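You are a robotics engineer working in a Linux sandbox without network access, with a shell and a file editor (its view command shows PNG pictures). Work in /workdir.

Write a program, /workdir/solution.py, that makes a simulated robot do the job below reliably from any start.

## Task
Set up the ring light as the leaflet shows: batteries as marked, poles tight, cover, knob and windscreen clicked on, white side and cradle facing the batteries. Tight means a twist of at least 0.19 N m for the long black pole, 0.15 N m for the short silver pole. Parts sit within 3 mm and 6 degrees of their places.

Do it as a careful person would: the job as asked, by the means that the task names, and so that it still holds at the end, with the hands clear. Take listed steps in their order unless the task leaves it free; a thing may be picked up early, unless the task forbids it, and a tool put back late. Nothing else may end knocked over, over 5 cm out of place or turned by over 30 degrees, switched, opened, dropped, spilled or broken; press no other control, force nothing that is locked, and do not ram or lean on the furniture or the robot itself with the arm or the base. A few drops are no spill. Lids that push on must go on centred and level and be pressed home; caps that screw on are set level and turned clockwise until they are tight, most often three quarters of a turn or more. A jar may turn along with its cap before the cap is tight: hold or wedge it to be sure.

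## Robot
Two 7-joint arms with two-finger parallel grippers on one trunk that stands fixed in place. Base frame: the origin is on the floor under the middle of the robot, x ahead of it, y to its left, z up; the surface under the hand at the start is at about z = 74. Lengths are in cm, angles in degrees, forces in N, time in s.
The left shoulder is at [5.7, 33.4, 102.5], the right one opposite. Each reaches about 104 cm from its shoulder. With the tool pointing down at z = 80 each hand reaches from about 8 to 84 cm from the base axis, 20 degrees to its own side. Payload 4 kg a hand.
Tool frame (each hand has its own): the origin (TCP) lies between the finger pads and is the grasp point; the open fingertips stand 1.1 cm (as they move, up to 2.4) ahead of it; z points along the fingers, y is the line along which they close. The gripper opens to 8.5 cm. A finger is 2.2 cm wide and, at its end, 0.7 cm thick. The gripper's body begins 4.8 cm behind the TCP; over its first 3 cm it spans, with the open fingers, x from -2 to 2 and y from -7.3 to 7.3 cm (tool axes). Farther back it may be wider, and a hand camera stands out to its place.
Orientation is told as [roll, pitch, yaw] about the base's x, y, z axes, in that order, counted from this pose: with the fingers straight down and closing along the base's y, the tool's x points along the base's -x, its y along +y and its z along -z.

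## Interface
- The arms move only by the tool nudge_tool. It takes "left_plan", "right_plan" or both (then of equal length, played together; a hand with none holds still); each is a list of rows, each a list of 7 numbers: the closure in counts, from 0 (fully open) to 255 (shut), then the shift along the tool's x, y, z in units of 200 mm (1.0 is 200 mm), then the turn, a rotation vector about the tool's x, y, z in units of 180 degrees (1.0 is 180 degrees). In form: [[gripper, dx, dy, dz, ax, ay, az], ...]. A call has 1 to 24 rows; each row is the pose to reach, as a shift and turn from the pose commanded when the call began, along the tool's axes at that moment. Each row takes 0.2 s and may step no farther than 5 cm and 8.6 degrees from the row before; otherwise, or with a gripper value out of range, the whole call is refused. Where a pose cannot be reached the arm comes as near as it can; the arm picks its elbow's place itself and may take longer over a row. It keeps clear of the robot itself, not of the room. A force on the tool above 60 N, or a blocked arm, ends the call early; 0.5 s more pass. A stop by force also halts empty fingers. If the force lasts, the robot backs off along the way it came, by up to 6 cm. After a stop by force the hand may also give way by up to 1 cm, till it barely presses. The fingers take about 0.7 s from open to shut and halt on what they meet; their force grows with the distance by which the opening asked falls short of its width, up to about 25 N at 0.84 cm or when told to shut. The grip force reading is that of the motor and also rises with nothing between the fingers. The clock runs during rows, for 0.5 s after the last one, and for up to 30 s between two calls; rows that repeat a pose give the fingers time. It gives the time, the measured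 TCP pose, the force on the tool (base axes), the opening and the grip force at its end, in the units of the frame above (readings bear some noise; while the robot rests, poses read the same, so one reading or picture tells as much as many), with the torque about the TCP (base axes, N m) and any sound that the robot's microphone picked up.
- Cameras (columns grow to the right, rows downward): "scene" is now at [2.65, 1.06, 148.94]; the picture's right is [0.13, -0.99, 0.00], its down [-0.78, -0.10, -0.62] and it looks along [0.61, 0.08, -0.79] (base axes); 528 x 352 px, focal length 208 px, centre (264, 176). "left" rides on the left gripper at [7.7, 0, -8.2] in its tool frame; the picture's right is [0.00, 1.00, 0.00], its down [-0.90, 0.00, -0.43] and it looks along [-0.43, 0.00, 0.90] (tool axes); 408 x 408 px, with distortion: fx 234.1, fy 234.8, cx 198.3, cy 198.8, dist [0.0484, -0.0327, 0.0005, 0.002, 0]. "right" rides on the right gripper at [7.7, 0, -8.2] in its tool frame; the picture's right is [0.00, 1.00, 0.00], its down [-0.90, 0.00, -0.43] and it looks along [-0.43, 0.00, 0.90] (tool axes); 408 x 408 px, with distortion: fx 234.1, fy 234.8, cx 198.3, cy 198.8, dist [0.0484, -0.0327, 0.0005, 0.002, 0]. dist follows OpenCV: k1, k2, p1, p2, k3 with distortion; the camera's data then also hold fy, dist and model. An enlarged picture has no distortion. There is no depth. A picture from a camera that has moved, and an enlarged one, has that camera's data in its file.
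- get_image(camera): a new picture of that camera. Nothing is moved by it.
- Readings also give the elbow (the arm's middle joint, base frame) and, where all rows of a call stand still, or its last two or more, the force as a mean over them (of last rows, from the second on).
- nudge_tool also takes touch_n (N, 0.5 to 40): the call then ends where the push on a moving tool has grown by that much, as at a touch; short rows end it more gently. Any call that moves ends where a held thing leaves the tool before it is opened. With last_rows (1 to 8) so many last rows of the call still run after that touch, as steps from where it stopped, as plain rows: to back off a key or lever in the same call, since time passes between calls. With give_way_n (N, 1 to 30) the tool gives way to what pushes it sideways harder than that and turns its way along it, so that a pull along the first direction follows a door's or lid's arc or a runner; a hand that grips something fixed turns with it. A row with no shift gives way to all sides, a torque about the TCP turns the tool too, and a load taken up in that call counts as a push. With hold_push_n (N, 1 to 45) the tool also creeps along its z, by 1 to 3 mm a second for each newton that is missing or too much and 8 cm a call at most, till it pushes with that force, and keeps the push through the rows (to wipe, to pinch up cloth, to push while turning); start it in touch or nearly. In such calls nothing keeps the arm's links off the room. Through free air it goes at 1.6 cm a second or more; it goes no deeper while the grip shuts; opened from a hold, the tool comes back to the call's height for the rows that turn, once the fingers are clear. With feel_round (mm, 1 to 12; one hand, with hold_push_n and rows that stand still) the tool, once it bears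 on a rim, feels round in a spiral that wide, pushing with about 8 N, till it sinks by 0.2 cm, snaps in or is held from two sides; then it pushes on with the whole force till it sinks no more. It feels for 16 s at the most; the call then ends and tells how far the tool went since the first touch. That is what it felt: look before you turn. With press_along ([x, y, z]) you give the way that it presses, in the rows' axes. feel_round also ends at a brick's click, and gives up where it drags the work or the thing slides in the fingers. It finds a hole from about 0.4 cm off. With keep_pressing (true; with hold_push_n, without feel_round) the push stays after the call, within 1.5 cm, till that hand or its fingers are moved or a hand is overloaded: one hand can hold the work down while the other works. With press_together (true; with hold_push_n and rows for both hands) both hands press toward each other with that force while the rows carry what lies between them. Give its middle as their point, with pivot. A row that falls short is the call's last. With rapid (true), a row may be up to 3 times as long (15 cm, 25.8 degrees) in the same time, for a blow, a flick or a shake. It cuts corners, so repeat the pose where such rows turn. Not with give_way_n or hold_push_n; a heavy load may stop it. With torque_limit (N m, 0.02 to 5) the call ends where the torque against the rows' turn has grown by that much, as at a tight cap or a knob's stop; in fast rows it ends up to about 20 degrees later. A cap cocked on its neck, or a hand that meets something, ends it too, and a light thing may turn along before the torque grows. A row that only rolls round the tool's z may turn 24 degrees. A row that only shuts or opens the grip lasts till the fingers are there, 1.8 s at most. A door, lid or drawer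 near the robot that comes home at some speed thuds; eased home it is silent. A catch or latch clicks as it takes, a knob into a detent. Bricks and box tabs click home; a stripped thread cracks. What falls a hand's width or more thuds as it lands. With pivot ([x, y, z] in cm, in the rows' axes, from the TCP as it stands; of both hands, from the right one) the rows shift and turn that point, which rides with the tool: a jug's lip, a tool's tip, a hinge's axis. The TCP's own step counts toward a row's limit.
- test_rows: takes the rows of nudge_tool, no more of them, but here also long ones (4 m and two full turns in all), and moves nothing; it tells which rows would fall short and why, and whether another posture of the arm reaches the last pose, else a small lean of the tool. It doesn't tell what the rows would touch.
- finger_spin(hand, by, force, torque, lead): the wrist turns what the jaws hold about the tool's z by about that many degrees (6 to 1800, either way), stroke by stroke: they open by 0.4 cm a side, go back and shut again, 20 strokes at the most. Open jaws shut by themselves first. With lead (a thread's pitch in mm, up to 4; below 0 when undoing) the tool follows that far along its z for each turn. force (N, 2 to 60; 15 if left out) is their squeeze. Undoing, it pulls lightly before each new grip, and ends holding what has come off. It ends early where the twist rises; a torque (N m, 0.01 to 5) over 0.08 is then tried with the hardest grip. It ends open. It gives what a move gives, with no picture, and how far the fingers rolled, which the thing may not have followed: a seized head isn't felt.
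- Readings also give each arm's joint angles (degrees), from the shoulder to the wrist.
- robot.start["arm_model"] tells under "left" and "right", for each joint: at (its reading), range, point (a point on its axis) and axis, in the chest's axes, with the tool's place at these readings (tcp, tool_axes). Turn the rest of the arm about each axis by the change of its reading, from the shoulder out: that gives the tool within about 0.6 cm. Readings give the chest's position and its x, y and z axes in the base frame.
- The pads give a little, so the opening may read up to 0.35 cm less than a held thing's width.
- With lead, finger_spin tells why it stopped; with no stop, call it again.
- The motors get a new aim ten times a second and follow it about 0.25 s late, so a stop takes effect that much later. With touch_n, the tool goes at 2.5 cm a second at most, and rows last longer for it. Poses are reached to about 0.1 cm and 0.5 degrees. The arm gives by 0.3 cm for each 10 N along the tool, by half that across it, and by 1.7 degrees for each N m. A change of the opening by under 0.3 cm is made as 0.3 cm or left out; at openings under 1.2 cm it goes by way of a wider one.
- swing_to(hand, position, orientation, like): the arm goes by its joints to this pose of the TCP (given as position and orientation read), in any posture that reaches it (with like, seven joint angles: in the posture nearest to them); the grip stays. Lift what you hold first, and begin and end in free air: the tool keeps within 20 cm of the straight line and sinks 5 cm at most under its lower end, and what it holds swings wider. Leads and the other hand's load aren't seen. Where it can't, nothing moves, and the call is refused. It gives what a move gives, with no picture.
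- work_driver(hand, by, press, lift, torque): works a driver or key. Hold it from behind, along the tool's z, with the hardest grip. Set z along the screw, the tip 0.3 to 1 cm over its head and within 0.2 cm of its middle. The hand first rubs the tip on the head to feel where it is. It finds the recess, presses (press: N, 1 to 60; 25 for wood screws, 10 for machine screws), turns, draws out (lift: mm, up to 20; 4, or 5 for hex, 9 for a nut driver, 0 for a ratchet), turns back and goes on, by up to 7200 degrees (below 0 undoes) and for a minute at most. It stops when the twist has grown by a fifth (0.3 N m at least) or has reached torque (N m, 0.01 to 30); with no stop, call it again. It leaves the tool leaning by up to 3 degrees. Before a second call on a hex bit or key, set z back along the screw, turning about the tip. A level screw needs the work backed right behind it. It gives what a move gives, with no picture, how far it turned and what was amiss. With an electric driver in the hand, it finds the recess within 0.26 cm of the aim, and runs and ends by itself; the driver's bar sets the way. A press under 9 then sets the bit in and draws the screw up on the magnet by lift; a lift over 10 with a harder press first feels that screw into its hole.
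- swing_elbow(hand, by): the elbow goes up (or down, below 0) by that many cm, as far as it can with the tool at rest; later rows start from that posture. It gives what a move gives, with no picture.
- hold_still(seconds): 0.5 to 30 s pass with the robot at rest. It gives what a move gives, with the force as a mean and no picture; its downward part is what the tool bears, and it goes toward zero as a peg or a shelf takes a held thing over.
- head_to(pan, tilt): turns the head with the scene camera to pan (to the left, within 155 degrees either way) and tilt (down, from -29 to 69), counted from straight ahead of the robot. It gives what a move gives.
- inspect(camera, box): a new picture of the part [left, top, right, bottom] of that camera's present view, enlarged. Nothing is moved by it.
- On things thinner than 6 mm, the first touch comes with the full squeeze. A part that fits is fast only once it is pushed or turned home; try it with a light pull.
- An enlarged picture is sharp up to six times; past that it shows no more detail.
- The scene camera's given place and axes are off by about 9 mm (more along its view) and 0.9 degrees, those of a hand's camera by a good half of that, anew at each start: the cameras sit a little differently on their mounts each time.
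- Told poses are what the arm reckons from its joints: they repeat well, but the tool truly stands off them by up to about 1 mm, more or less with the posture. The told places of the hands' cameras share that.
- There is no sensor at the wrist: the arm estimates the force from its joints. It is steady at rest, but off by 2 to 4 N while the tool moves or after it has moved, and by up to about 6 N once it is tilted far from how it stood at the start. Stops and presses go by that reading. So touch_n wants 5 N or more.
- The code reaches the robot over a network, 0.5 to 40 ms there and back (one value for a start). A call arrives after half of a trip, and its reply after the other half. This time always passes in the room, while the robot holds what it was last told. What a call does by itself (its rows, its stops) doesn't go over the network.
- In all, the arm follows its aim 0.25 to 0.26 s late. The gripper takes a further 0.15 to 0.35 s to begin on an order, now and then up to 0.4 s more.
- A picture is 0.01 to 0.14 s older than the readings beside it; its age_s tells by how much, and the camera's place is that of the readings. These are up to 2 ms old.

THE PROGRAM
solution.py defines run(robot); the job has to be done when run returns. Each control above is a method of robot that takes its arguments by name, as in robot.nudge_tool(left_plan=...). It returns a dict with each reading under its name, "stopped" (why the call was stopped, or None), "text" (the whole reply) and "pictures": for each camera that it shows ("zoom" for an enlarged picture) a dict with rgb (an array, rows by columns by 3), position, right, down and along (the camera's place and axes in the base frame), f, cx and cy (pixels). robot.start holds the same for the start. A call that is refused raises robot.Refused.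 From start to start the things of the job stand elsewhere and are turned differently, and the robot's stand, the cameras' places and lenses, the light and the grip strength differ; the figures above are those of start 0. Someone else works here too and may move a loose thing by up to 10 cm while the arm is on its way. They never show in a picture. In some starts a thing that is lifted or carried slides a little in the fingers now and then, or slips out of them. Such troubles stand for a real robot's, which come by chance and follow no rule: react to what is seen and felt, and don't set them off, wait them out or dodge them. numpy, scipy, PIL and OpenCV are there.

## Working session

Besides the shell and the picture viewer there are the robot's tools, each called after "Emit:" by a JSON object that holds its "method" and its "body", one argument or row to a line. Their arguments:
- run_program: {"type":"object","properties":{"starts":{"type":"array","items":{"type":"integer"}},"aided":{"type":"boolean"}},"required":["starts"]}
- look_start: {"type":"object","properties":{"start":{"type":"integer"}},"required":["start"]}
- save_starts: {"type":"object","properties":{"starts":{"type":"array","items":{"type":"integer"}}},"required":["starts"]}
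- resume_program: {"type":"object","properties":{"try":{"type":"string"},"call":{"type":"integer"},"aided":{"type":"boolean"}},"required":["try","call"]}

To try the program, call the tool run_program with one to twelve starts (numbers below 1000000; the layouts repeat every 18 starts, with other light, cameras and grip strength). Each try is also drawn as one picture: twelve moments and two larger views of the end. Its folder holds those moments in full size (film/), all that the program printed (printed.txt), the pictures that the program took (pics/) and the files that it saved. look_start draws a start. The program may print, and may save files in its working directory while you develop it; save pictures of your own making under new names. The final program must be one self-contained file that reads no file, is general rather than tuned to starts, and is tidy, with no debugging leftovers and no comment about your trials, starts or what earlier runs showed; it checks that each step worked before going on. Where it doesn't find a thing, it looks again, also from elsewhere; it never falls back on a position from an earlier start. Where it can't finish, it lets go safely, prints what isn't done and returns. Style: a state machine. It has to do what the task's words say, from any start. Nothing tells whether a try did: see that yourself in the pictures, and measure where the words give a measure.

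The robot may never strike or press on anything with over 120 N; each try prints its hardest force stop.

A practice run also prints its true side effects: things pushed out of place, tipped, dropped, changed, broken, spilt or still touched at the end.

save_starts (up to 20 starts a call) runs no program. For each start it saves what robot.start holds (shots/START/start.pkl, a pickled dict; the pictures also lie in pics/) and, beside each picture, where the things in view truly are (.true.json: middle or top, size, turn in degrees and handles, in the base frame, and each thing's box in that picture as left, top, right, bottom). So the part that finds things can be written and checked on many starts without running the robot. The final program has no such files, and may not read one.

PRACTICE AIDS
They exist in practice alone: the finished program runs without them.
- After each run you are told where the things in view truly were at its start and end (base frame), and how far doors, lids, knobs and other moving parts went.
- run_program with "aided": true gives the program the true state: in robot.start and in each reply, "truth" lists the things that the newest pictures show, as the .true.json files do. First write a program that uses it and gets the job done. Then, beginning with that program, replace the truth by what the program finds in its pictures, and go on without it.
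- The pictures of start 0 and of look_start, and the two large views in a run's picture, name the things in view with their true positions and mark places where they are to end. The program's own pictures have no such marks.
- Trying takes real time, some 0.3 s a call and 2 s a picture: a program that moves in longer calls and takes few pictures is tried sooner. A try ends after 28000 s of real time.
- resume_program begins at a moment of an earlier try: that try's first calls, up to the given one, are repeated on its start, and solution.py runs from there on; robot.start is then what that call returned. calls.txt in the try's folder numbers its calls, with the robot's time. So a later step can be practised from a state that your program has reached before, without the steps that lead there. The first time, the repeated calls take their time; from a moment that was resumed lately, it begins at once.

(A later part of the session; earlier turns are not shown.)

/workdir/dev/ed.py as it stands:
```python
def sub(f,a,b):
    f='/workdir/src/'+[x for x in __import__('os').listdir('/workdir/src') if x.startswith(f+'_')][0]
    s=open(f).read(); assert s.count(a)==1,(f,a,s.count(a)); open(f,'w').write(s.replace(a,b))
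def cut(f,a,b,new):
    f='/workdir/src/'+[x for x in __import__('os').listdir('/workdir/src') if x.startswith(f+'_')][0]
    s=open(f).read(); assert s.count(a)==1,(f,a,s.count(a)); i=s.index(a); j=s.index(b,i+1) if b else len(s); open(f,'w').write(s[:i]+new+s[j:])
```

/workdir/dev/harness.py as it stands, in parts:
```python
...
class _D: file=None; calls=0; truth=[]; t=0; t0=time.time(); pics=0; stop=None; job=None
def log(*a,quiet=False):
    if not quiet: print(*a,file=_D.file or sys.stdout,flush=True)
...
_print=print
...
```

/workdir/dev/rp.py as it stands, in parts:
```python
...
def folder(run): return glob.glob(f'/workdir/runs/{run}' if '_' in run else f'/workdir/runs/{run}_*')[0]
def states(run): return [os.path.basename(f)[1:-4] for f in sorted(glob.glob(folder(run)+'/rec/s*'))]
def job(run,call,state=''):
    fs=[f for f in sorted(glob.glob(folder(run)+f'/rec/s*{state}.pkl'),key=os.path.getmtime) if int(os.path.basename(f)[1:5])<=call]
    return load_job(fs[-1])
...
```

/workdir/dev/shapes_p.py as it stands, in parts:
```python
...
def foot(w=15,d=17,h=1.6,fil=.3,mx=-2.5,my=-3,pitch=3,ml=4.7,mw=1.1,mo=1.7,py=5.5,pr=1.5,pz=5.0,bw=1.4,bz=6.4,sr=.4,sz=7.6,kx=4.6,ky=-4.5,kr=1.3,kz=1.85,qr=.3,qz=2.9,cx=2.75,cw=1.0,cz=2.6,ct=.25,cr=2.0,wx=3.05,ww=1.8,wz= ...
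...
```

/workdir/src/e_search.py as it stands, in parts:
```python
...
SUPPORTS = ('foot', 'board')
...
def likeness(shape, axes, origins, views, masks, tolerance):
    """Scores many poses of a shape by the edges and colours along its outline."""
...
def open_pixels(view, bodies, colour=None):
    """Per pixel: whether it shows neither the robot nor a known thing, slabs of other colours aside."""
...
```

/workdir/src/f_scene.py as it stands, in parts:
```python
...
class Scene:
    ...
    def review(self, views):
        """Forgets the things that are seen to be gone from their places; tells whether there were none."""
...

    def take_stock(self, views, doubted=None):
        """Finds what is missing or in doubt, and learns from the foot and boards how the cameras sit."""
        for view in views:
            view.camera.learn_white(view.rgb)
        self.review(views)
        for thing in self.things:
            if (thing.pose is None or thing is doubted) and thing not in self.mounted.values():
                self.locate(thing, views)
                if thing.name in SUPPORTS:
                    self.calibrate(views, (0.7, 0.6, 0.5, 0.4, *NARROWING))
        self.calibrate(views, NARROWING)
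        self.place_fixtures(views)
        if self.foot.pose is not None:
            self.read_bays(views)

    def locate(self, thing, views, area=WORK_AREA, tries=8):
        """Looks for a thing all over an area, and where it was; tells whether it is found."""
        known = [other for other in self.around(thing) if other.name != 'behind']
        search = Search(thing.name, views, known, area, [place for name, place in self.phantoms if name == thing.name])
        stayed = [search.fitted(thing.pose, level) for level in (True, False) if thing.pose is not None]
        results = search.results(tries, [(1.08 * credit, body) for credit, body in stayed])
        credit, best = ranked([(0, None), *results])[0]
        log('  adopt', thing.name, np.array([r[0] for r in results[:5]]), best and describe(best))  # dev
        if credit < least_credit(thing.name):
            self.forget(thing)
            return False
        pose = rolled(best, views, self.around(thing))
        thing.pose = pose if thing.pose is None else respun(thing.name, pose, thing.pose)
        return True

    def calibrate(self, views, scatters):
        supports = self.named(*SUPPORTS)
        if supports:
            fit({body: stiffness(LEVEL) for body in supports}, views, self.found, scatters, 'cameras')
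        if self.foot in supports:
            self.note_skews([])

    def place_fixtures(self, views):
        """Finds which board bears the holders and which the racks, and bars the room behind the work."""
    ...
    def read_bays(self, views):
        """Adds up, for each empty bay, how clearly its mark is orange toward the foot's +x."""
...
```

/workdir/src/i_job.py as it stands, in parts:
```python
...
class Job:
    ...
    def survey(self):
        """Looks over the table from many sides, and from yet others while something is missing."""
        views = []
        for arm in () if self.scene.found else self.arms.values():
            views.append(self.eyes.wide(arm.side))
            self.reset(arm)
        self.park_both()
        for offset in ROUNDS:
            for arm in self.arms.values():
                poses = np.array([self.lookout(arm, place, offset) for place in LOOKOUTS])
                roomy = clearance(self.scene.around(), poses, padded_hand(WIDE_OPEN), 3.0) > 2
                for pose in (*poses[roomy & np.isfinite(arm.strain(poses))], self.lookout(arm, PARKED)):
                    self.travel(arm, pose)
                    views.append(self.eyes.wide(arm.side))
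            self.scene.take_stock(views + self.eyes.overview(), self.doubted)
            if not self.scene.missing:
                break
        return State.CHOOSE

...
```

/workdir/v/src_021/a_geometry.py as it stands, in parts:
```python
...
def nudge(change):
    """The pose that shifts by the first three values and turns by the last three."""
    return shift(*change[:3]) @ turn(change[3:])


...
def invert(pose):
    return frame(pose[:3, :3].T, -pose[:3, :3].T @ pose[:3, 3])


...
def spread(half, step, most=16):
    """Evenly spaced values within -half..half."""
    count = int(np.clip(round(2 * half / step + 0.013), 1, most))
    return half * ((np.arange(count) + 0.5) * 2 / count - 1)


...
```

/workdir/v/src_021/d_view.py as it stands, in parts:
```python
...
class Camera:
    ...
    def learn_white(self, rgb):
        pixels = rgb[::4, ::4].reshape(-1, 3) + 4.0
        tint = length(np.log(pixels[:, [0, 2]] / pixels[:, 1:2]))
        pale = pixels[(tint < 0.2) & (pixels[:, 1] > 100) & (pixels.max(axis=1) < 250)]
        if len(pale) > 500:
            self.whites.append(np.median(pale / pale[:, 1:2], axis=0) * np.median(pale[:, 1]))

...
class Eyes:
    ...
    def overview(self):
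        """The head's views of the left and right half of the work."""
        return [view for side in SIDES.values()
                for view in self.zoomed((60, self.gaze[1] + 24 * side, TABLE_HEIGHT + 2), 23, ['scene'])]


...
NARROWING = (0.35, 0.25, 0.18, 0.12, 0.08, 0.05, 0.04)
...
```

View /workdir/v/a.png

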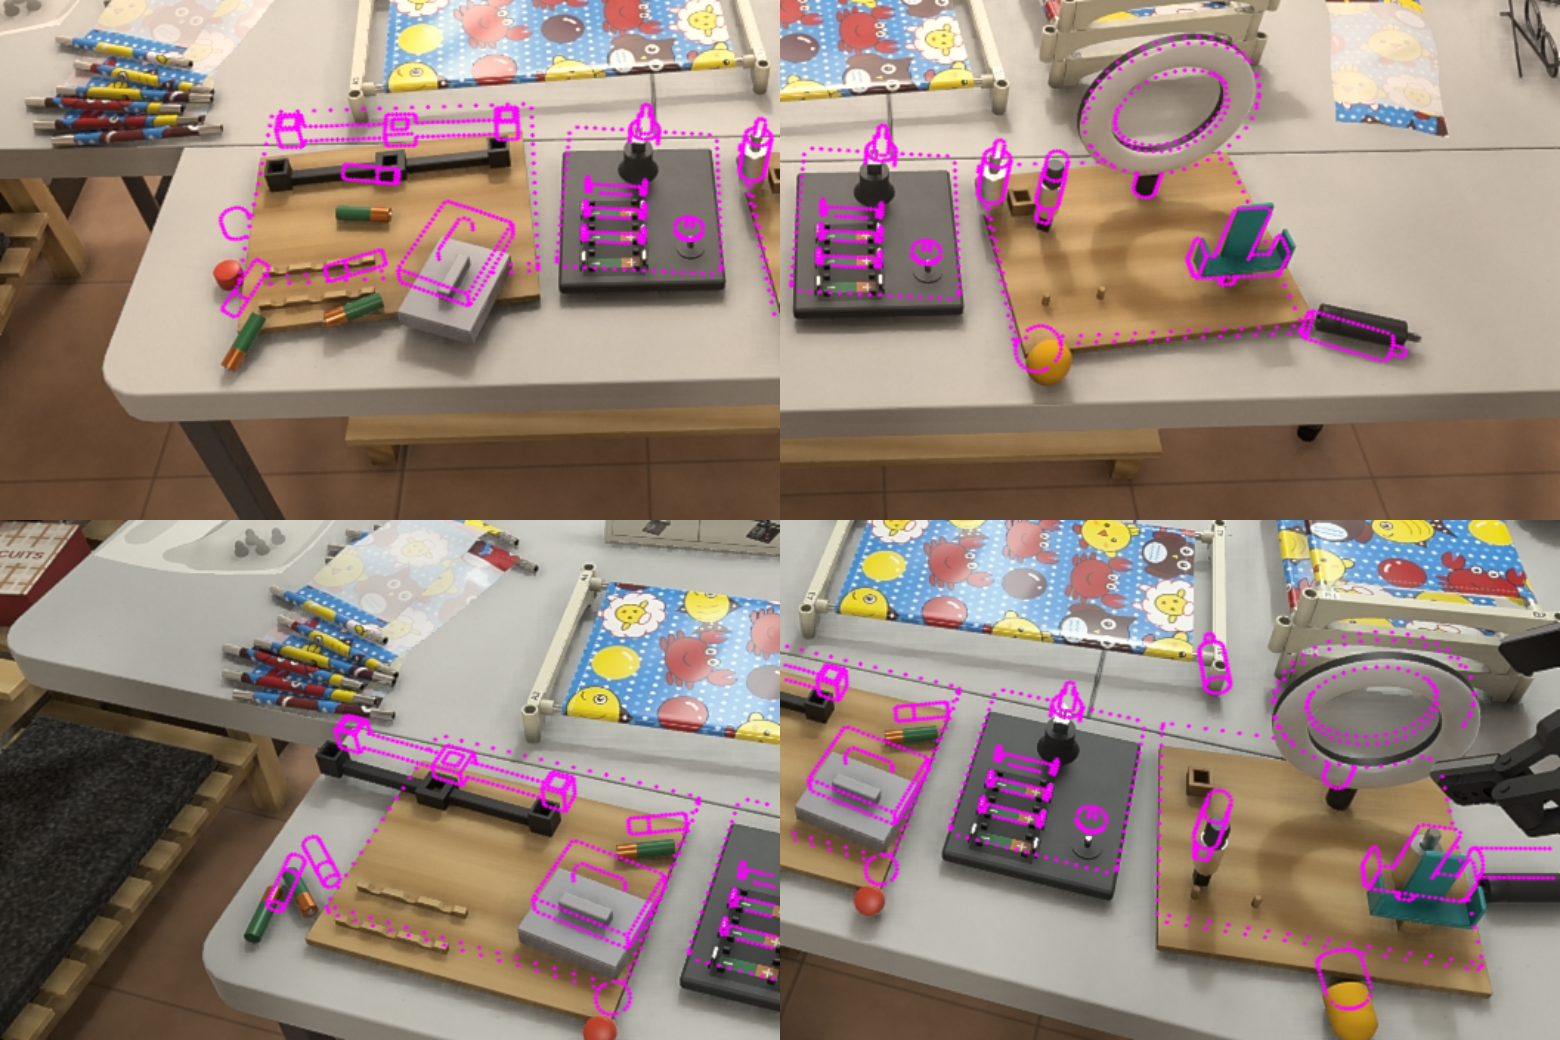

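```bash
cd /workdir && cat src/e_search.py; cat dev/t1.sh; cat dev/t1.py
```

```text
# ----------------------------------------------------------------------------- finding things

WORK_AREA = ((28.0, -72.0), (96.0, 72.0))
SUPPORTS = ('foot', 'board')
DRAB = ('crossbar', 'black pole', 'microphone', 'silver pole')
HOLLOW = ('holders', 'crossbar')
BOX_STANCES = (EZ, -EZ, EY, -EY, EX, -EX)

# For round parts: the angles between axis and vertical at which they rest on a level surface,
# and those at which they are looked for on a step.
ROUND_STANCES = {
    'battery': ((90, 0), (65, 78, 102, 115)),
    'knob': ((0, 90, 180), (18, 36, 65, 115, 150)),
    'black pole': ((0, 90), (60, 70, 80, 100, 110, 120)),
    'silver pole': ((0, 90), (62, 76, 104, 118)),
    'microphone': ((0, 90), (60, 70, 80, 100, 110)),
    'windscreen': ((0, 90, 180), (25, 60, 120, 150)),
}


def least_credit(name):
    return 0.42 if name in DRAB else 0.3


def stances(name):
    """The directions, in a thing's own axes, that point up when it rests level and when it leans."""
    if name in ROUND_STANCES:
        return [[turn(angle * EY)[:3, 2] for angle in angles] for angles in ROUND_STANCES[name]]
    if name in SUPPORTS:
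        return [EZ], []
    return BOX_STANCES, [unit(a + 0.45 * b) for a, b in itertools.permutations(BOX_STANCES, 2) if a @ b == 0]


def is_slab(solid):
    return isinstance(solid, Box) and solid.half[:2].min() > 5


def likeness(shape, axes, origins, views, masks, tolerance):
    """Scores many poses of a shape by the edges and colours along its outline."""
    usable = np.flatnonzero(shape.kinds != 'hole')
    picked = usable[thinned(len(usable), 56 if shape.radius < 5 else 110)]
    point, tangent, face_a, face_b = (shape.rows[picked, i:i + 3].astype(np.float32) for i in (0, 3, 6, 9))
    radius, colours = shape.rows[picked, 12].astype(np.float32), shape.colours[picked]
    sideways = np.cross(face_a + face_b * (shape.kinds[picked, None] == 'edge'), tangent)
    total, count = np.zeros(len(axes)), np.zeros(len(axes))
    centres = origins + axes @ shape.centre
    for view, mask in zip(views, masks):
        camera, (pixels, depth) = view.pose, view.project(centres)
        hopeful = np.flatnonzero(view.contains(pixels, -30) & (depth > 4) & (total > 0.22 * count - 3))
        if not len(hopeful):
            continue
        edges = view.edge_maps(max(1, round(tolerance * view.f / np.median(depth[hopeful]))))
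        for batch in np.array_split(hopeful, len(hopeful) // 1500 + 1):
            rotation = (camera[:3, :3].T @ axes[batch]).astype(np.float32)
            origin = ((origins[batch] - camera[:3, 3]) @ camera[:3, :3]).astype(np.float32)
            eye = -np.einsum('nij,ni->nj', rotation, origin)
            x, y, z = (rotation @ point.T + origin[:, :, None]).transpose(1, 0, 2)
            tx, ty, tz = (rotation @ tangent.T).transpose(1, 0, 2)
            a, b, side = (eye @ v.T - dot(point, v) for v in (face_a, face_b, sideways))
            nx, ny = y * tz - z * ty, z * tx - x * tz
            direction = np.rint(np.arctan2(ny, nx) * (DIRECTIONS / np.pi)).astype(int) % DIRECTIONS
            size, scale = np.copysign(np.sqrt(nx * nx + ny * ny) + 1e-6, side + 1e-6), view.f / np.maximum(z, 1)

            def pixel(outward):
                return tuple(np.clip((centre + outward * normal / size) * scale + float(middle + 0.5), 0, most - 1)
                             .astype(int) for centre, normal, middle, most
                             in zip((y, x), (ny, nx), view.middle[::-1], view.rgb.shape))

            inside = pixel(radius - 0.35)
            seen = ((a * b < 0) | (shape.kinds[picked] != 'edge')) & mask[inside]
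            colour = np.empty(seen.shape, np.float32)
            for name in set(colours):
                own = colours == name
                colour[:, own] = view.likely(name)[inside[0][:, own], inside[1][:, own]]
            total[batch] += (seen * edges[(direction, *pixel(radius))] * (0.3 + 0.7 * colour)).sum(axis=1) / 255
            count[batch] += seen.sum(axis=1)
    return total / (count + len(picked) / 2)


def open_pixels(view, bodies, colour=None):
    """Per pixel: whether it shows neither the robot nor a known thing, slabs of other colours aside."""
    mask = (view.robot_depth > 150).astype(np.uint8)
    for body in (body for body in bodies if within_view(body, view)):
        for solid in body.shape.all_solids:
            if not is_slab(solid) or solid.colour == colour:
                for piece in solid.pieces():
                    pixels, depth = view.project(apply(body.pose @ solid.pose, piece))
                    if depth.min() > 1:
                        cv2.fillConvexPoly(mask, cv2.convexHull(np.rint(pixels).astype(np.int32)), 0)
    mask[[0, -1]] = mask[:, [0, -1]] = 0
    return mask.astype(bool)


def colour_match(body, views, others):
    """How well the views show the right colours in the middle of a body's solids, from 0 to 1."""
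    matches, solids = [0.5], body.shape.solids
    for view, solid in itertools.product([view for view in views if within_view(body, view)], solids):
        points, eye = apply(solid.pose, solid.core()), apply(invert(body.pose), view.pose[:3, 3])
        covers = sum(other.hides(points, eye, 0.1) for other in solids)
        points = apply(body.pose, points[covers == 1])
        matches += list(view.at(view.likely(solid.colour), view.project(points)[0])[view.sees(points, others)])
    return np.mean(matches)


class Search:
    """Tries a thing in all its stances and headings all over an area, and fits the best poses."""

    def __init__(self, name, views, known, area=WORK_AREA, phantoms=()):
        self.name, self.shape, self.views, self.known, self.phantoms = name, SHAPES[name], views, known, phantoms
        self.cell = 0.9 if name in SUPPORTS else 0.6
        self.corner = np.append(area[0], TABLE_HEIGHT)
        self.counts = np.ceil((np.array(area[1]) - area[0]) / self.cell).astype(int)
        self.masks = [open_pixels(view, known, self.shape.solids[0].colour) for view in views]
        self.layers = {}

    def terrain(self):
        """Per cell: the height above the table of what a part may rest on."""
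        cells = np.stack(np.meshgrid(*map(np.arange, self.counts), [0], indexing='ij'), axis=-1)[:, :, 0]
        heights = np.zeros(self.counts, np.float32)
        for body in self.known if self.name not in SUPPORTS else ():
            for solid in body.shape.solids:
                top = solid.pose[2, 3] + solid.half[2]
                if body.name in (*SUPPORTS, 'cover') and solid.half[:2].max() > 3:
                    local = apply(invert(body.pose), self.corner + self.cell * cells)
                    local[..., 2] = top - 0.1
                    over = solid.distance(local) < 0.05
                    heights[over] = np.maximum(heights[over], body.pose[2, 3] + top - TABLE_HEIGHT)
        return heights

    def layer(self, colour, level):
        """Per cell, at a height: the share of the views that show a colour there."""
        if (colour, level) not in self.layers:
            votes = np.zeros((*self.counts, 2), np.float32)
            for view, mask in zip(self.views, self.masks):
                if (colour, view) not in self.layers:
                    likely = view.likely(colour) * (view.busy if colour == 'metal' else 1)
                    self.layers[colour, view] = np.dstack([likely * mask, mask]).astype(np.float32)
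                plane = (invert(view.pose) @ shift(*self.corner + level * self.cell * EZ))[:3, [1, 0, 3]]
                lens = np.array([[view.f, 0, view.middle[0]], [0, view.f, view.middle[1]], [0, 0, 1]])
                votes += cv2.warpPerspective(self.layers[colour, view], lens @ plane * (self.cell, self.cell, 1),
                                             tuple(map(int, self.counts[::-1])),
                                             flags=cv2.WARP_INVERSE_MAP | cv2.INTER_LINEAR)
            self.layers[colour, level] = votes[..., 0] / (votes[..., 1] + 0.4)
        return self.layers[colour, level]

    def moved(self, grid, offset):
        """A grid as it reads at an offset from each cell."""
        warp = np.array([[1, 0, offset[1] / self.cell], [0, 1, offset[0] / self.cell]])
        return cv2.warpAffine(grid, warp, grid.shape[::-1], flags=cv2.WARP_INVERSE_MAP | cv2.INTER_NEAREST)

    def candidates(self, most, level, leaning):
        """The resting poses at which the thing's core has the right colours in most views."""
        shape, terrain, found = self.shape, self.terrain(), []
        cores = [(point, solid.colour) for solid in shape.solids if solid.half.min() > 0.2 and solid.half.max() > 0.8
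                 for point in apply(solid.pose, solid.core())]
        cores = [cores[index] for index in thinned(len(cores), 12)]
        hull = np.vstack([apply(solid.pose, piece) for solid in shape.solids for piece in solid.pieces()])
        for number, up in enumerate([*level, *leaning]):
            spun = self.name in ROUND_STANCES and abs(up[2]) > 0.99
            for yaw in 180 * spread(1.0, 2.0 if spun else min(0.17, 0.55 * self.cell / shape.radius), 90):
                axes = (turn(yaw * EZ) @ invert(frame_along(up, EX)))[:3, :3]
                offsets = (hull - shape.centre) @ axes.T
                under = [(self.moved(terrain, offset), offset[2]) for offset in underside(offsets)]
                height = np.max([ground - depth for ground, depth in under], axis=0)
                needs_step = number >= len(level) and self.name in ROUND_STANCES
                possible = np.ptp([ground for ground, _ in under], axis=0) >= 0.3 * needs_step
                levels, score = np.rint(height / self.cell).astype(int), np.zeros(self.counts, np.float32)
                for base in np.unique(levels[possible]):
                    for point, colour in cores:
                        offset = axes @ (point - shape.centre)
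                        layer = self.layer(colour, base + round(offset[2] / self.cell))
                        score += (levels == base) * self.moved(layer, offset) / len(cores)
                cells = np.argwhere(possible & (score > 0.25))
                cells = cells[np.argsort(-score[tuple(cells.T)])[:most // (1 if spun else 15)]]
                centres = self.corner + np.column_stack([cells * self.cell, height[tuple(cells.T)]])
                found.append((score[tuple(cells.T)], np.broadcast_to(axes.astype(np.float32), (len(cells), 3, 3)),
                              centres - axes @ shape.centre, np.full(len(cells), number - len(level))))
        score, *poses = (np.concatenate(column) for column in zip(*found))
        return [column[np.argsort(-score)[:most]] for column in poses]

    def odds(self, centres):
        """How likely places are: less so far from the foot and boards, and where a find came to nothing."""
        away = np.min([other.distance(centres) for other in self.known if other.name in SUPPORTS] or [0], axis=0)
        in_vain = np.any([length(centres - place) < 4 for place in self.phantoms], axis=0)
        return (1 - 0.3 * ramp(away - self.shape.radius, 4, 14)) * (1 - 0.25 * in_vain)

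    def seeds(self, level, leaning):
        """Differing poses in some stances, the likeliest first, and for each whether the thing rests level in it."""
        axes, origins, stance = self.candidates(12000, level, leaning)
        centres = origins + axes @ self.shape.centre
        score = likeness(self.shape, axes, origins, self.views, self.masks, 0.6 * self.cell) * self.odds(centres)
        while score.max(initial=0) > 0.12:
            best = score.argmax()
            yield frame_along(axes[best][:, 2], axes[best][:, 0], origins[best]), stance[best] < 0
            alike = dot(axes[:, :, 2], axes[best, :, 2]) if self.name in ROUND_STANCES else \
                (np.einsum('nij,ij->n', axes, axes[best]) - 1) / 2
            near = length(centres - centres[best])
            score[near < 2.5] *= np.where(stance == stance[best], 0.8, 0.97)[near < 2.5]
            score[(near < 1.4) & (alike > 0.85) & (stance == stance[best])] = 0

    def shaken(self, body):
        """The pose near a body's, at any lean and height, that looks most like the thing."""
        dice, axes, centres = np.random.default_rng(0), body.pose[None, :3, :3], body.centre[None]
        for size in np.array([1.0, 0.7, 0.5, 0.3, 0.2]) * np.clip(self.shape.radius / 5, 0.6, 2):
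            parents = np.arange(300) % len(axes)
            changes = dice.normal(0, size, (2, 300, 3)) * (np.arange(300) >= len(axes))[:, None]
            axes = Rotation.from_rotvec(changes[0] / self.shape.radius).as_matrix() @ axes[parents]
            centres = centres[parents] + 0.4 * changes[1]
            score = likeness(self.shape, axes, centres - axes @ self.shape.centre, self.views, self.masks,
                             self.cell * (1.2 if size > 0.9 else 0.6))
            axes, centres = (column[np.argsort(-score)[:10]] for column in (axes, centres))
        return frame(axes[0], centres[0] - axes[0] @ self.shape.centre)

    def fitted(self, pose, level, scatters=NARROWING):
        body = Body(self.name, self.shape, pose)
        fit({body: stiffness(LEVEL if level else FREE)}, self.views, self.known, scatters)
        return self.credit(body) * (1 if level else 0.93), body

    def credit(self, body):
        """A body's support, less where its colours are wrong, it would float or sink, or its place is unlikely."""
        points, radii = apply(body.pose, body.shape.balls[:, :3]), body.shape.balls[:, 3]
        gaps = np.array([points[:, 2] - TABLE_HEIGHT] + [other.distance(points) for other in self.known]) - radii
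        solid = [True] + [other.name not in HOLLOW for other in self.known]
        amiss = max(gaps.min(), -gaps[solid][:, radii < 0.9].min())
        colour = 1 if self.name in SUPPORTS else ramp(colour_match(body, self.views, self.known), -0.15, 0.45)
        return support(body, self.views, self.known)[0] * ramp(amiss, 1.0, 0.25) * colour * self.odds(body.centre)

    def results(self, count=8, found=()):
        """Pairs of credit and body, the best first; more poses are tried if the first ones don't convince."""
        def freed(pairs):
            return ranked(pairs + [self.fitted(body.pose, False, NARROWING[1:]) for _, body in ranked(pairs)[:3]])

        (level, leaning), is_round = stances(self.name), self.name in ROUND_STANCES
        seeds = self.seeds(level, leaning if is_round else [])
        found = [*found, *(self.fitted(*seed) for seed in itertools.islice(seeds, count))]
        if self.name in SUPPORTS:
            return ranked(found)
        found = freed(found)
        if not found or found[0][0] < least_credit(self.name) + 0.2:
            more = seeds if is_round else self.seeds([], leaning)
            found = ranked(found + [self.fitted(*seed) for seed in itertools.islice(more, 2 * count)])
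            likeliest = ranked((support(body, self.views, self.known)[0], body) for _, body in found)
            found += [self.fitted(self.shaken(body), False, NARROWING[1:]) for _, body in likeliest[:8:2]]
        return ranked(found)


def ranked(pairs):
    return sorted(pairs, key=lambda pair: -pair[0])


def underside(offsets):
    """The lowest of the points in each square of a coarse grid."""
    order = np.argsort(offsets[:, 2] + 1e-3 * length(offsets[:, :2]))
    squares = np.rint(offsets[order, :2] / max(1.5, np.abs(offsets[:, :2]).max() / 2))
    return offsets[order[np.unique(squares, axis=0, return_index=True)[1]]]
cd /workdir; (python dev/t1.py 18 19 20 21 22 23 24 25 26 > v/t1a.txt 2>&1 & python dev/t1.py 27 28 29 30 31 32 33 34 35 > v/t1b.txt 2>&1; wait); cat v/t1a.txt v/t1b.txt | grep -E "==|BAD|CLOSE|none|Error" | cut -c1-150 | awk '/^==/{s=$3;next}{print s,$0}'
exec(open('/workdir/dev/ds.py').read())
for s in map(int,sys.argv[1:]):
    allv,truth,cams,arms=dataset(s); views=[v for v in allv if v.tag=='survey']; known=[]; print('== start',s); out=[]
    for name in('foot','board','board','ring','cradle','crossbar','cover','windscreen','knob','battery','battery','battery','black pole','microphone','silver pole'):
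        t=time.time(); res=Search(name,views,known).results(); t1=time.time()-t
        if not res: print(name,'none'); continue
        b=res[0][1]; known.append(b); out.append((res,t1))
        if name in SUPPORTS:
            fit({k:stiffness(LEVEL) for k in known},views,scatters=(.7,.6,.5,.4)+NARROWING,adjust='cameras')
    fit({k:stiffness(LEVEL) for k in known[:3]},views,known[3:],adjust='cameras')
    for b,(res,t1) in zip(known,out):
        name=b.name; e,tr=miss(b,truth); wrong=[r[0] for r in res if length(miss(r[1],truth)[0])>2.5]; tilt=angle_between(b.pose[:3,2],EZ)
        other=[r[0] for r in res if length(r[1].centre-b.centre)<2.5 and angle_between(r[1].pose[:3,2],b.pose[:3,2])>25]
        print('%-14s %.1fs sup %.2f/%.2f n%d'%(name,t1,res[0][0],*support(b,views,known)),e,'yaw %.0f/%.0f tilt %.0f/%d'%(heading(b.pose[:,2 if name=='battery' else 0]),tr['yaw'],tilt,tr['tilt']),'wrong',np.array(wrong[:1]),'other',np.array(other[:1]),'BAD' if length(e)>.3 or name!='battery' and abs(tilt-tr['tilt'])>8 else 'CLOSE' if max(wrong[:1]+other[:1]+[0])>.9*res[0][0] else '')
    for name in('racks','holders'):
        o=ranked((support(b,views,known)[0],b) for b in[Body(name,SHAPES[name],k.pose@turn(a*EZ)) for k in known[1:3] for a in(0,180)]); known.append(o[0][1])
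        t=[t for t in truth if t['full'].startswith('battery parts' if name=='racks' else 'ring parts')][0]
        print(name,np.array([x[0] for x in o]),'BAD' if length(o[0][1].pose[:2,3]-t['centre'][:2])>1 or abs(wrap(heading(o[0][1].pose[:,0])-t['yaw']))>5 else 'CLOSE' if o[1][0]>.7*o[0][0] else '')
    pickle.dump([(b.name,b.pose) for b in known],open(f'/workdir/v/layout{s%18}.pkl','wb'))
```

```bash
cd /workdir && cat dev/ed.py && cat > /tmp/e.py <<'E'
exec(open('/workdir/dev/ed.py').read())
sub('e','''def colour_match(body''','''def line_up(views, bodies):
    """Finds roughly how the head's camera sits; from so far off, a fit alone could take one edge for another."""
    errors = np.array([views[0].camera.error, *itertools.product(
        [0], [0], spread(2.0, 2.0), spread(3.6, 0.3), spread(3.6, 0.3), spread(1.2, 1.2))])
    moves = views[0].pose @ invert(views[0].told @ np.array([nudge(error) for error in errors]))
    masks = [open_pixels(view, []) for view in views]
    scores = sum(likeness(body.shape, poses[:, :3, :3], poses[:, :3, 3], views, masks, 0.5)
                 for body in bodies for poses in [moves @ body.pose])
    log('  line up', scores[0].round(2), scores.max().round(2), errors[scores.argmax()])  # dev
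    views[0].camera.error = errors[scores.argmax()]


def colour_match(body''')
cut('f','    def take_stock(','    def locate(','''    def take_stock(self, near, far, doubted=None):
        """Finds what is missing or in doubt, and learns from the foot and boards how the cameras sit."""
        views = near + far
        for view in views:
            view.camera.learn_white(view.rgb)
        self.review(views)
        sought = [thing for thing in self.things
                  if (thing.pose is None or thing is doubted) and thing not in self.mounted.values()]
        for thing in (thing for thing in sought if thing.name in SUPPORTS):
            self.locate(thing, near)
            self.calibrate(near, (0.7, 0.6, 0.5, 0.4, *NARROWING))
        if self.found:
            line_up(far, self.found)
            self.calibrate(views, (0.5, 0.4, *NARROWING))
        for thing in (thing for thing in sought if thing.name not in SUPPORTS or thing.pose is None):
            self.locate(thing, views)
        self.calibrate(views, NARROWING)
        self.place_fixtures(views)
        if self.foot.pose is not None:
            self.read_bays(views)

''')
sub('i','self.scene.take_stock(views + self.eyes.overview(), self.doubted)','self.scene.take_stock(views, self.eyes.overview(), self.doubted)')
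E
python /tmp/e.py; grep -n -A6 'def spread\|def nudge\|def invert' src/a_geometry.py; sed -n '/def take_stock/,/def locate/p' src/f_scene.py | tail -4
cat > dev/s1.py <<'E'
"""replay the first survey of recorded tries: s1.py RUN..."""
exec(open('/workdir/dev/rp.py').read())
for run in sys.argv[1:]:
    J=job(run,0); _D.truth=[]; _print('==',run)
    end=int([s for s in states(run) if 'CHOOSE' in s][0][:4])
    vs=[view(run,c,J) for c in range(1,41) if c<=end and os.path.exists(folder(run)+'/rec/v%04d.pkl'%c)]
    far=[v for v in vs if v.camera.name=='scene'][:2]; near=[v for v in vs if v.camera.name!='scene']
    t=time.time(); J.scene.take_stock(near,far); _print(J.eyes.cameras['scene'].error,time.time()-t); line_up(far,J.scene.found); J.scene.review(far)
E
(python dev/s1.py 024_start13 > /tmp/o1 2>&1 & python dev/s1.py 024_start15 > /tmp/o2 2>&1; wait); cat /tmp/o1 /tmp/o2 | cut -c1-150
```

```text
def sub(f,a,b):
    f='/workdir/src/'+[x for x in __import__('os').listdir('/workdir/src') if x.startswith(f+'_')][0]
    s=open(f).read(); assert s.count(a)==1,(f,a,s.count(a)); open(f,'w').write(s.replace(a,b))
def cut(f,a,b,new):
    f='/workdir/src/'+[x for x in __import__('os').listdir('/workdir/src') if x.startswith(f+'_')][0]
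    s=open(f).read(); assert s.count(a)==1,(f,a,s.count(a)); i=s.index(a); j=s.index(b,i+1) if b else len(s); open(f,'w').write(s[:i]+new+s[j:])
69:def nudge(change):
70-    """The pose that shifts by the first three values and turns by the last three."""
71-    return shift(*change[:3]) @ turn(change[3:])
72-
73-
74-def turn_of(pose):
75-    return Rotation.from_matrix(pose[:3, :3]).as_rotvec(degrees=True)
--
78:def invert(pose):
79-    return frame(pose[:3, :3].T, -pose[:3, :3].T @ pose[:3, 3])
80-
81-
82-def apply(pose, points):
83-    return np.asarray(points, float) @ pose[:3, :3].T + pose[:3, 3]
84-
--
110:def spread(half, step, most=16):
111-    """Evenly spaced values within -half..half."""
112-    count = int(np.clip(round(2 * half / step + 0.013), 1, most))
113-    return half * ((np.arange(count) + 0.5) * 2 / count - 1)
114-
115-
116-def thinned(count, most):
        if self.foot.pose is not None:
            self.read_bays(views)

    def locate(self, thing, views, area=WORK_AREA, tries=8):
== 024_start13
  adopt foot [0.52 0.38 0.33 0.32 0.31] [68.58 -2.92 77.82] yaw -88.1 tilt 0.1 | err [0.08 0.08 0.02] yaw -90 tilt 0
  adopt board [0.5  0.5  0.44 0.44 0.35] [ 67.23 -27.05  74.57] yaw 96.4 tilt 0.1 | err [ 0.03 -0.05 -0.93] yaw -83 tilt 0
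  adopt board [0.44 0.44 0.35 0.35 0.34] [68.48 20.4  74.56] yaw 97.0 tilt 0.1 | err [ 0.08  0.1  -0.34] yaw -83 tilt 0
Traceback (most recent call last):
  File "/workdir/dev/s1.py", line 8, in <module>
    t=time.time(); J.scene.take_stock(near,far); _print(J.eyes.cameras['scene'].error,time.time()-t); line_up(far,J.scene.found); J.scene.review(far)
                   ~~~~~~~~~~~~~~~~~~^^^^^^^^^^
  File "/workdir/src/f_scene.py", line 121, in take_stock
    line_up(far, self.found)
    ~~~~~~~^^^^^^^^^^^^^^^^^
  File "/workdir/src/e_search.py", line 100, in line_up
    moves = views[0].pose @ invert(views[0].told @ np.array([nudge(error) for error in errors]))
                            ~~~~~~^^^^^^^^^^^^^^^^^^^^^^^^^^^^^^^^^^^^^^^^^^^^^^^^^^^^^^^^^^^^^^
  File "/workdir/src/a_geometry.py", line 79, in invert
    return frame(pose[:3, :3].T, -pose[:3, :3].T @ pose[:3, 3])
  File "/workdir/src/a_geometry.py", line 55, in frame
    pose[:3, :3] = axes
    ~~~~^^^^^^^^
ValueError: could not broadcast input array from shape (4,3,3) into shape (3,3)
== 024_start15
  adopt foot [0.52 0.37 0.33 0.32 0.31] [58.74  7.1  77.74] yaw -92.0 tilt 0.1 | err [ 0.24  0.1  -0.06] yaw -90 tilt 0
  adopt board [0.57 0.57 0.55 0.55 0.36] [56.07 31.4  74.56] yaw 88.9 tilt 0.1 | err [ 0.07  0.1  -0.34] yaw -91 tilt 0
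  adopt board [0.56 0.56 0.36 0.36 0.3 ] [ 58.62 -16.37  74.55] yaw 96.6 tilt 0.1 | err [ 0.02 -0.07 -0.95] yaw -83 tilt 0
Traceback (most recent call last):
  File "/workdir/dev/s1.py", line 8, in <module>
    t=time.time(); J.scene.take_stock(near,far); _print(J.eyes.cameras['scene'].error,time.time()-t); line_up(far,J.scene.found); J.scene.review(far)
                   ~~~~~~~~~~~~~~~~~~^^^^^^^^^^
  File "/workdir/src/f_scene.py", line 121, in take_stock
    line_up(far, self.found)
    ~~~~~~~^^^^^^^^^^^^^^^^^
  File "/workdir/src/e_search.py", line 100, in line_up
    moves = views[0].pose @ invert(views[0].told @ np.array([nudge(error) for error in errors]))
                            ~~~~~~^^^^^^^^^^^^^^^^^^^^^^^^^^^^^^^^^^^^^^^^^^^^^^^^^^^^^^^^^^^^^^
  File "/workdir/src/a_geometry.py", line 79, in invert
    return frame(pose[:3, :3].T, -pose[:3, :3].T @ pose[:3, 3])
  File "/workdir/src/a_geometry.py", line 55, in frame
    pose[:3, :3] = axes
    ~~~~^^^^^^^^
ValueError: could not broadcast input array from shape (4,3,3) into shape (3,3)
```

```bash
cd /workdir && grep -n '!!\|LOST' runs/024_start7/log.txt runs/024_start14/log.txt | cut -c1-150; cat src/h_grips.py
```

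```text
runs/024_start7/log.txt:450:!! choose, microphone: no grip was found
runs/024_start7/log.txt:472:!! choose, microphone: no grip was found
runs/024_start7/log.txt:544:!! carry, microphone: stopped in row 8 (left hand): the held thing left the tool; the commanded pose is now the measured o
runs/024_start7/log.txt:564:  LOST microphone
runs/024_start7/log.txt:596:!! choose, microphone: not found: microphone
runs/024_start7/log.txt:598:!! halted 9
runs/024_start14/log.txt:557:!! The ring light is set up.


# ----------------------------------------------------------------------------- choosing grips

def ring_pinches():
    for angle in np.arange(-112.5, 113, 22.5):
        outward = turn(angle * EY)[:3, 2]
        point, lever = RING_FACE[:3, 3] + 6.6 * outward, 0.8 * abs(outward[0])
        for side in (-1, 1):
            yield point, side * EY, 2.15, lever
            if angle % 45 == 0:
                yield point, side * outward, 2.8, lever + 2


# Where a part may be pinched: the point, the line of closing, the width there and how poor a hold it is.
PINCHES = {
    'foot': [((*POST, 5.6), side * axis, 1.34, 0) for axis in (EX, EY) for side in (-1, 1)],
    'battery': [((0, 0, 2.5), EY, 1.4, 0), ((0, 0, 1.0), EY, 1.4, 1.2), ((0, 0, 4.0), EY, 1.4, 1.2),
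                *[((x, 0, 2.5), side * EZ, 5.0, 1 + 2 * x) for x in (0, 0.77) for side in (-1, 1)]],
    'cover': [((0, 0, 2.65), EX, 1.2, 0), ((0, 0, 2.65), EY, 4.3, 0.8), ((0, 0, 1.2), EX, 6.8, 1.5)],
    'knob': [((0, 0, 1.2), EY, 2.4, 0), ((0, 0, 0.9), EZ, 1.8, 1), ((0, 0, 0.9), -EZ, 1.8, 1)],
    'crossbar': [((0, 0, 1.15), EY, 2.8, 0)] + [((x, 0, 0.75), axis, width, 1.5) for x in (-3.0, 3.0)
                                                for axis, width in ((EY, 1.15), (EZ, 1.0), (-EZ, 1.0))],
    'black pole': [((0, 0, 5.5), EY, 2.5, 0.1), ((0, 0, 3.5), EY, 2.5, 0)],
    'silver pole': [((0, 0, 3.9), EY, 2.5, 0.1), ((0, 0, 2.5), EY, 2.5, 0)],
    'microphone': [((0, 0, z), turn(angle * EZ)[:3, 1], 2.1, 0) for z in (3.6, 5.2) for angle in range(0, 90, 15)],
    'cradle': [((0, 0.45, 7.6), side * axis, width, flaw)
               for axis, width, flaw in ((EY, 0.6, 0), (EX, 3.1, 0.8)) for side in (-1, 1)],
    'windscreen': [((0, 0, 1.7), EY, 3.4, 0)],
    'ring': list(ring_pinches()),
}
# How far the fingertips reach past the pinched point and sit beside it, and how poor a hold that is.
BITES = [(reach, beside, flaw + 2 * beside ** 2) for reach, flaw in ((1.7, 0), (0.95, 0.2), (0.53, 0.7))
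         for beside in (0, -0.5, 0.5, -0.8, 0.8)]
REGRIP_COST = 2.5


@functools.cache
def grips(name):
    """The tool poses, in a part's own axes, at which the hand fits round it; their widths and flaws."""
    part, found = Body(name, SHAPES[name], frame()), []
    for point, closing, width, flaw in PINCHES[name]:
        approach = -EX if abs(closing[2]) > 0.99 else unit(np.cross(np.cross(closing, -EZ), closing))
        pinch = frame_along(approach, np.cross(closing, approach), point)
        tilts = range(0, 360, 360 if abs(closing[2]) > 0.99 and name not in SYMMETRY else 15)
        options = [(pinch @ turn(tilt * EY) @ shift(beside, 0, reach - fingertip(width)), width, flaw + poor)
                   for tilt in tilts for reach, beside, poor in BITES]
        gaps = clearance([part], np.array([option[0] for option in options]), hand_balls(width + 0.6), floor=-99)
        found += itertools.compress(options, gaps > 0.12)
    return tuple(np.array(column) for column in zip(*found))


def screwing_poses(pole):
    return frame(TOOL_DOWN, apply(pole.pose, PINCHES[pole.name][0][0])) @ spins(pole.name)


def pose_costs(arms, bodies, poses, openings, lift=0.0):
    """Per arm and tool pose: how awkward and cramped it is; infinite if the hand can't come, lift or leave."""
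    costs = np.full((len(arms), len(poses)), np.inf)
    index = np.flatnonzero(poses[:, 2, 2] < 0.3)
    for cost, arm in zip(costs, arms if len(index) else ()):
        cost[index] = np.maximum(arm.strain(poses[index]), arm.strain(shift(z=lift) @ poses[index]))
    tilt = angle_between(poses[:, :3, 2], -EZ)
    costs += tilt / 70 + 4 * ramp(tilt, 62, 105)
    for rise, back in ((0, 0), (0.5, 0), (lift, 0), (0, 2.5), (0, 5)):
        for opening in np.unique(openings):
            index = np.flatnonzero(np.isfinite(costs).any(axis=0) & (openings == opening))
            gaps = clearance(bodies, shift(z=rise) @ poses[index] @ shift(z=-back), padded_hand(opening), 0.8)
            costs[:, index] += np.where(gaps > LEAST_GAP, (rise + back > 0) * ramp(gaps, 0.8, 0) ** 2, np.inf)
    return costs


class Holds:
    """All ways to hold a part that is at some pose: the tool poses by grip and spin, and their costs by arm."""

    def __init__(self, arms, bodies, part, lift, wanted=True):
        grip_poses, widths, _ = grips(part.name)
        pose = part.pose if part.name in SYMMETRY else frame_along(part.pose[:3, 2], EZ + EX / 99, part.pose[:3, 3])
        self.part, self.lift = part, lift
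        self.poses = pose @ spins(part.name) @ grip_poses[:, None]
        self.costs = np.full((len(arms), *self.poses.shape[:2]), np.inf)
        wanted, count = np.broadcast_to(wanted, len(widths)), self.poses.shape[1]
        self.costs[:, wanted] = pose_costs(arms, bodies, self.poses[wanted].reshape(-1, 4, 4),
                                           np.repeat(widths[wanted] + 0.6, count), lift).reshape(len(arms), -1, count)

    @property
    def usable(self):
        return np.isfinite(self.costs).any(axis=(0, 2))


def transfer_costs(source, target):
    """Per arm and grip: the cost of taking a part from one pose to another."""
    return source.costs.min(axis=2) + target.costs.min(axis=2) + grips(source.part.name)[2]


@dataclasses.dataclass
class Transfer:
    """One arm picks a part up and puts it down, in its seat (final) or somewhere on the way there."""
    arm: Arm
    part: Body
    width: float
    grip: np.ndarray  # the tool's pose in the axes of the part as it lies
    lift: float
    target: np.ndarray
    hover: float
    held: np.ndarray  # the part's pose in the tool's axes, spun as it is to be put down
    cost: float
    final: bool = False
    jams: int = 0

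    @property
    def placing(self):
        """The tool's pose when the part is at its target."""
        return self.target @ invert(self.held)

    @property
    def is_held(self):
        return abs(self.arm.opening - self.width) < 0.5

    def height(self, tool):
        """How far the part stands above its target when the tool is at a pose."""
        return (self.part.at(tool @ self.held).centre - self.part.at(self.target).centre)[2]


def cheapest(*transfers):
    return min(filter(None, transfers), key=lambda transfer: transfer.cost, default=None)


class Planner:
    """Finds transfers that bring parts to their seats; whim is noise on the costs, to vary a retry."""

    def __init__(self, arms, bodies, whim=0.0):
        self.arms, self.bodies, self.whim = arms, bodies, whim

    def around(self, part):
        return [body for body in self.bodies if body is not part]

    def holds(self, part, pose, lift, wanted=True):
        return Holds(self.arms, self.around(part), part.at(pose), lift, wanted)

    def has_grip(self, arm, part, pose, width, least_gap=-0.1):
        """Whether the hand can be at a pose round a part."""
        gap = clearance(self.around(part), pose[None], hand_balls(width + 0.5))[0]
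        log('    has_grip gap %.2f' % gap, arm.strain(pose[None]), quiet=least_gap == -0.2 or gap > 0.1 and arm.strain(pose[None])[0] < 9)  # dev
        return gap > least_gap and apart(arm.drawn_in(pose[None])[0], pose)[0] < 0.35

    def handiest(self, part, poses, width, flaws=0.0):
        """The arm and, of some tool poses at a part, the one that is the least trouble."""
        bodies = self.around(part)
        costs = pose_costs(self.arms, bodies, poses, np.full(len(poses), width + 0.6)) + flaws
        costs += self.whim * np.random.default_rng().random(costs.shape)
        for number, index in np.argwhere(np.isfinite(costs))[np.argsort(costs[np.isfinite(costs)])][:20]:
            if way_out(self.arms[number], poses[index], width, part, bodies):
                return self.arms[number], poses[index]
        raise Setback(f'neither hand gets to the {part.name}')

    def foot_shift(self, foot):
        """The way by which the foot has to be drawn nearer for a hand to get above its poles; None if not at all."""
        top = next(step for step in reversed(STEPS) if step.twist)
        pose = shift(z=top.proud) @ screwing_poses(Body(top.name, SHAPES[top.name], foot.pose @ top.seat))[0]

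        def overreach(way):
            return min(length(arm.wrist_offsets(shift(*way) @ pose)) - arm.span for arm in self.arms)

        def bother(way):
            poses = line(foot.pose, shift(*way) @ foot.pose, 1.0, ROW_TURN)
            gap = clearance(self.around(foot), poses, foot.shape.balls, 0.5, floor=0).min()
            return 8 * max(overreach(way), -0.2) + overreach(way) - 3 * gap + 2 * max(length(way) - 4.5, 0)

        if overreach(np.zeros(3)) < 0.05:
            return None
        return min((-distance * turn(angle * EZ)[:3, 0] for distance in np.arange(1, 12, 0.5)
                    for angle in range(-30, 31, 10)), key=bother)

    def transfer(self, part, source, target):
        """The cheapest transfer between two poses whose ways are all free."""
        bodies, (_, widths, _) = self.around(part), grips(part.name)
        whims = self.whim * np.random.default_rng().random((len(self.arms), len(widths)))
        for _ in range(12):
            costs = transfer_costs(source, target) + whims
            number, grip = np.unravel_index(costs.argmin(), costs.shape)
            if np.isinf(costs[number, grip]):
                break
            arm, ends = self.arms[number], []
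            for holds in (source, target):
                spin = holds.costs[number, grip].argmin()
                if way_out(arm, holds.poses[grip, spin], widths[grip], holds.part, bodies):
                    ends.append(holds.poses[grip, spin])
                else:
                    holds.costs[number][resembles(holds.poses, holds.poses[grip, spin])] += 1.5
            if len(ends) == 2:
                held = invert(ends[1]) @ target.part.pose
                start, goal = (shift(z=holds.lift) @ end for holds, end in zip((source, target), ends))
                if next(routes(arm, start, goal, bodies, widths[grip], part.at(held)), None) is not None:
                    return Transfer(arm, part, widths[grip], invert(part.pose) @ ends[0], source.lift,
                                    target.part.pose, target.lift, held, costs[number, grip])
                for holds, end in zip((source, target), ends):
                    holds.costs[number][resembles(holds.poses, end)] += 1.5
        return None

    def resting_poses(self, part):
        """Groups of poses in which a part could be put down for a while, the handiest group first."""
        bodies, yaws = self.around(part), [turn(angle * EZ) for angle in range(0, 360, 45)]
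        if part.name in HOLDERS:
            return [[body.pose @ shift(*at, BOARD_TOP) @ yaw for yaw in yaws[::2 if part.name == 'cradle' else 1]]
                    for body in bodies if body.name == 'holders' for at in HOLDERS[part.name]]
        boards = [body for body in bodies if body.name == 'board']
        grid = [(x, y, BOARD_TOP) for x in spread(BOARD_SIZE[0] / 2 - 3, 1.5) for y in spread(BOARD_SIZE[1] / 2 - 3, 1.5)]
        spots = np.vstack([apply(board.pose, grid) for board in boards])
        room = np.min([body.distance(spots + height * EZ) - height / 5 for body in bodies if body not in boards
                       for height in (0.5, 5, 10)], axis=0)
        merit = np.minimum(room, 6) - np.max([length(spots - arm.shoulder) for arm in self.arms], axis=0) / 6
        groups = []
        for _ in range(4):
            spot = spots[merit.argmax()]
            merit -= 5 * ramp(length(spots - spot), 20, 0)
            poses = []
            for up in stances(part.name)[0]:
                stance = invert(frame_along(up, EX)) @ shift(*-part.shape.centre)
                balls = placed_balls(part.at(stance))
                poses += [shift(*spot + (balls[:, 3] - balls[:, 2]).max() * EZ) @ yaw @ stance
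                          for yaw in yaws[:1 if part.name not in SYMMETRY and abs(up[2]) > 0.99 else 8]
                          if up[2] > -0.5 and not (up[2] > 0.5 and part.name in ('battery', 'microphone'))]
            groups.append(poses)
        return groups

    def has_room(self, part, pose):
        others = [body for body in self.around(part)
                  if body.name != 'board' and not (body.name == 'holders' and part.name in HOLDERS)]
        return clearance(others, pose[None], part.shape.balls)[0] > 0.7

    def staged(self, part, source, onward):
        """A transfer to the resting pose for which its own cost and the onward cost add up to the least."""
        options = []
        for group in self.resting_poses(part) if source.usable.any() else ():
            for pose in (pose for pose in group if self.has_room(part, pose)):
                later = onward(pose) + REGRIP_COST
                if np.isfinite(later):
                    rest = self.holds(part, pose, source.lift, source.usable)
                    options.append((-transfer_costs(source, rest).min() - later, rest, later))
            if options and -ranked(options)[0][0] < source.costs.min() + REGRIP_COST + 4.5:
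                break
        for _, rest, later in ranked(options)[:5]:
            transfer = self.transfer(part, source, rest)
            if transfer:
                return dataclasses.replace(transfer, cost=transfer.cost + later)
        return None

    def source(self, part):
        return self.holds(part, part.pose, 2.8 if part.name in HOLDERS else 1.8)

    def bring(self, part, goal, hover):
        """The next transfer on a part's way to its seat."""
        source, seat = self.source(part), self.holds(part, goal, hover)

        def onward(pose):
            righting = 20 if pose[2, 2] > part.pose[2, 2] + 0.5 else np.inf
            return min(transfer_costs(self.holds(part, pose, source.lift, seat.usable), seat).min(), righting)

        direct = self.transfer(part, source, seat)
        direct = direct and dataclasses.replace(direct, final=True)
        if not seat.usable.any() or direct and direct.cost < source.costs.min() + seat.costs.min() + 4:
            return direct
        return cheapest(direct, self.staged(part, source, onward))

    def set_aside(self, part, place):
        """A transfer that takes a part well away from a place and from the foot."""
        foot = next(body for body in self.bodies if body.name == 'foot')

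        def onward(pose):
            if length((part.at(pose).centre - place)[:2]) < length((part.centre - place)[:2]) + 5:
                return np.inf
            return 3 * ramp(part.at(pose).distance(apply(foot.pose, (*POST, 12))), 22, 10) + 1 - pose[2, 2]

        return self.staged(part, self.source(part), onward)

    def is_shut_in(self, part, coming):
        """Whether a loose part is in the next part's seat, or hard to get at once those before it are mounted."""
        if clearance([part], np.array([shift(z=z) @ coming[0].pose for z in (0, 1, 2)]), coming[0].shape.balls).min() < 0:
            return True
        earlier = list(itertools.takewhile(lambda body: body.name != part.name, coming))
        if not earlier or earlier[0].distance(part.centre) > 8:
            return False
        now, later = self.source(part), Planner(self.arms, [*self.bodies, *earlier]).source(part)
        return later.costs.min() > now.costs.min() + 2 or later.usable.sum() < min(now.usable.sum() / 2, 10)

    def next_transfer(self, part, hover, loose, coming):
        """The part's next transfer, or that of another loose part that is in its way or would be shut in by it."""
        others, goal = [other for other in loose if other is not part], coming[0].pose
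        for other in others:
            aside = self.is_shut_in(other, coming) and self.set_aside(other, coming[0].centre)
            if aside:
                return aside
        best = self.bring(part, goal, hover)
        for place in (part.centre, coming[0].centre):
            for _, other in ranked((-other.distance(place), other) for other in others)[:2]:
                if (not best or best.cost > 7) and other.distance(place) < 16:
                    freed = Planner(self.arms, self.around(other)).bring(part, goal, hover)
                    aside = freed and self.set_aside(other, place)
                    best = cheapest(best, aside and dataclasses.replace(aside, cost=aside.cost + freed.cost))
        return best


def resembles(poses, pose):
    """Per pose: whether it is turned by less than 10 degrees from the given one."""
    return np.einsum('...ij,ij->...', poses[..., :3, :3], pose[:3, :3]) > 1 + 2 * np.cos(np.radians(10))
```

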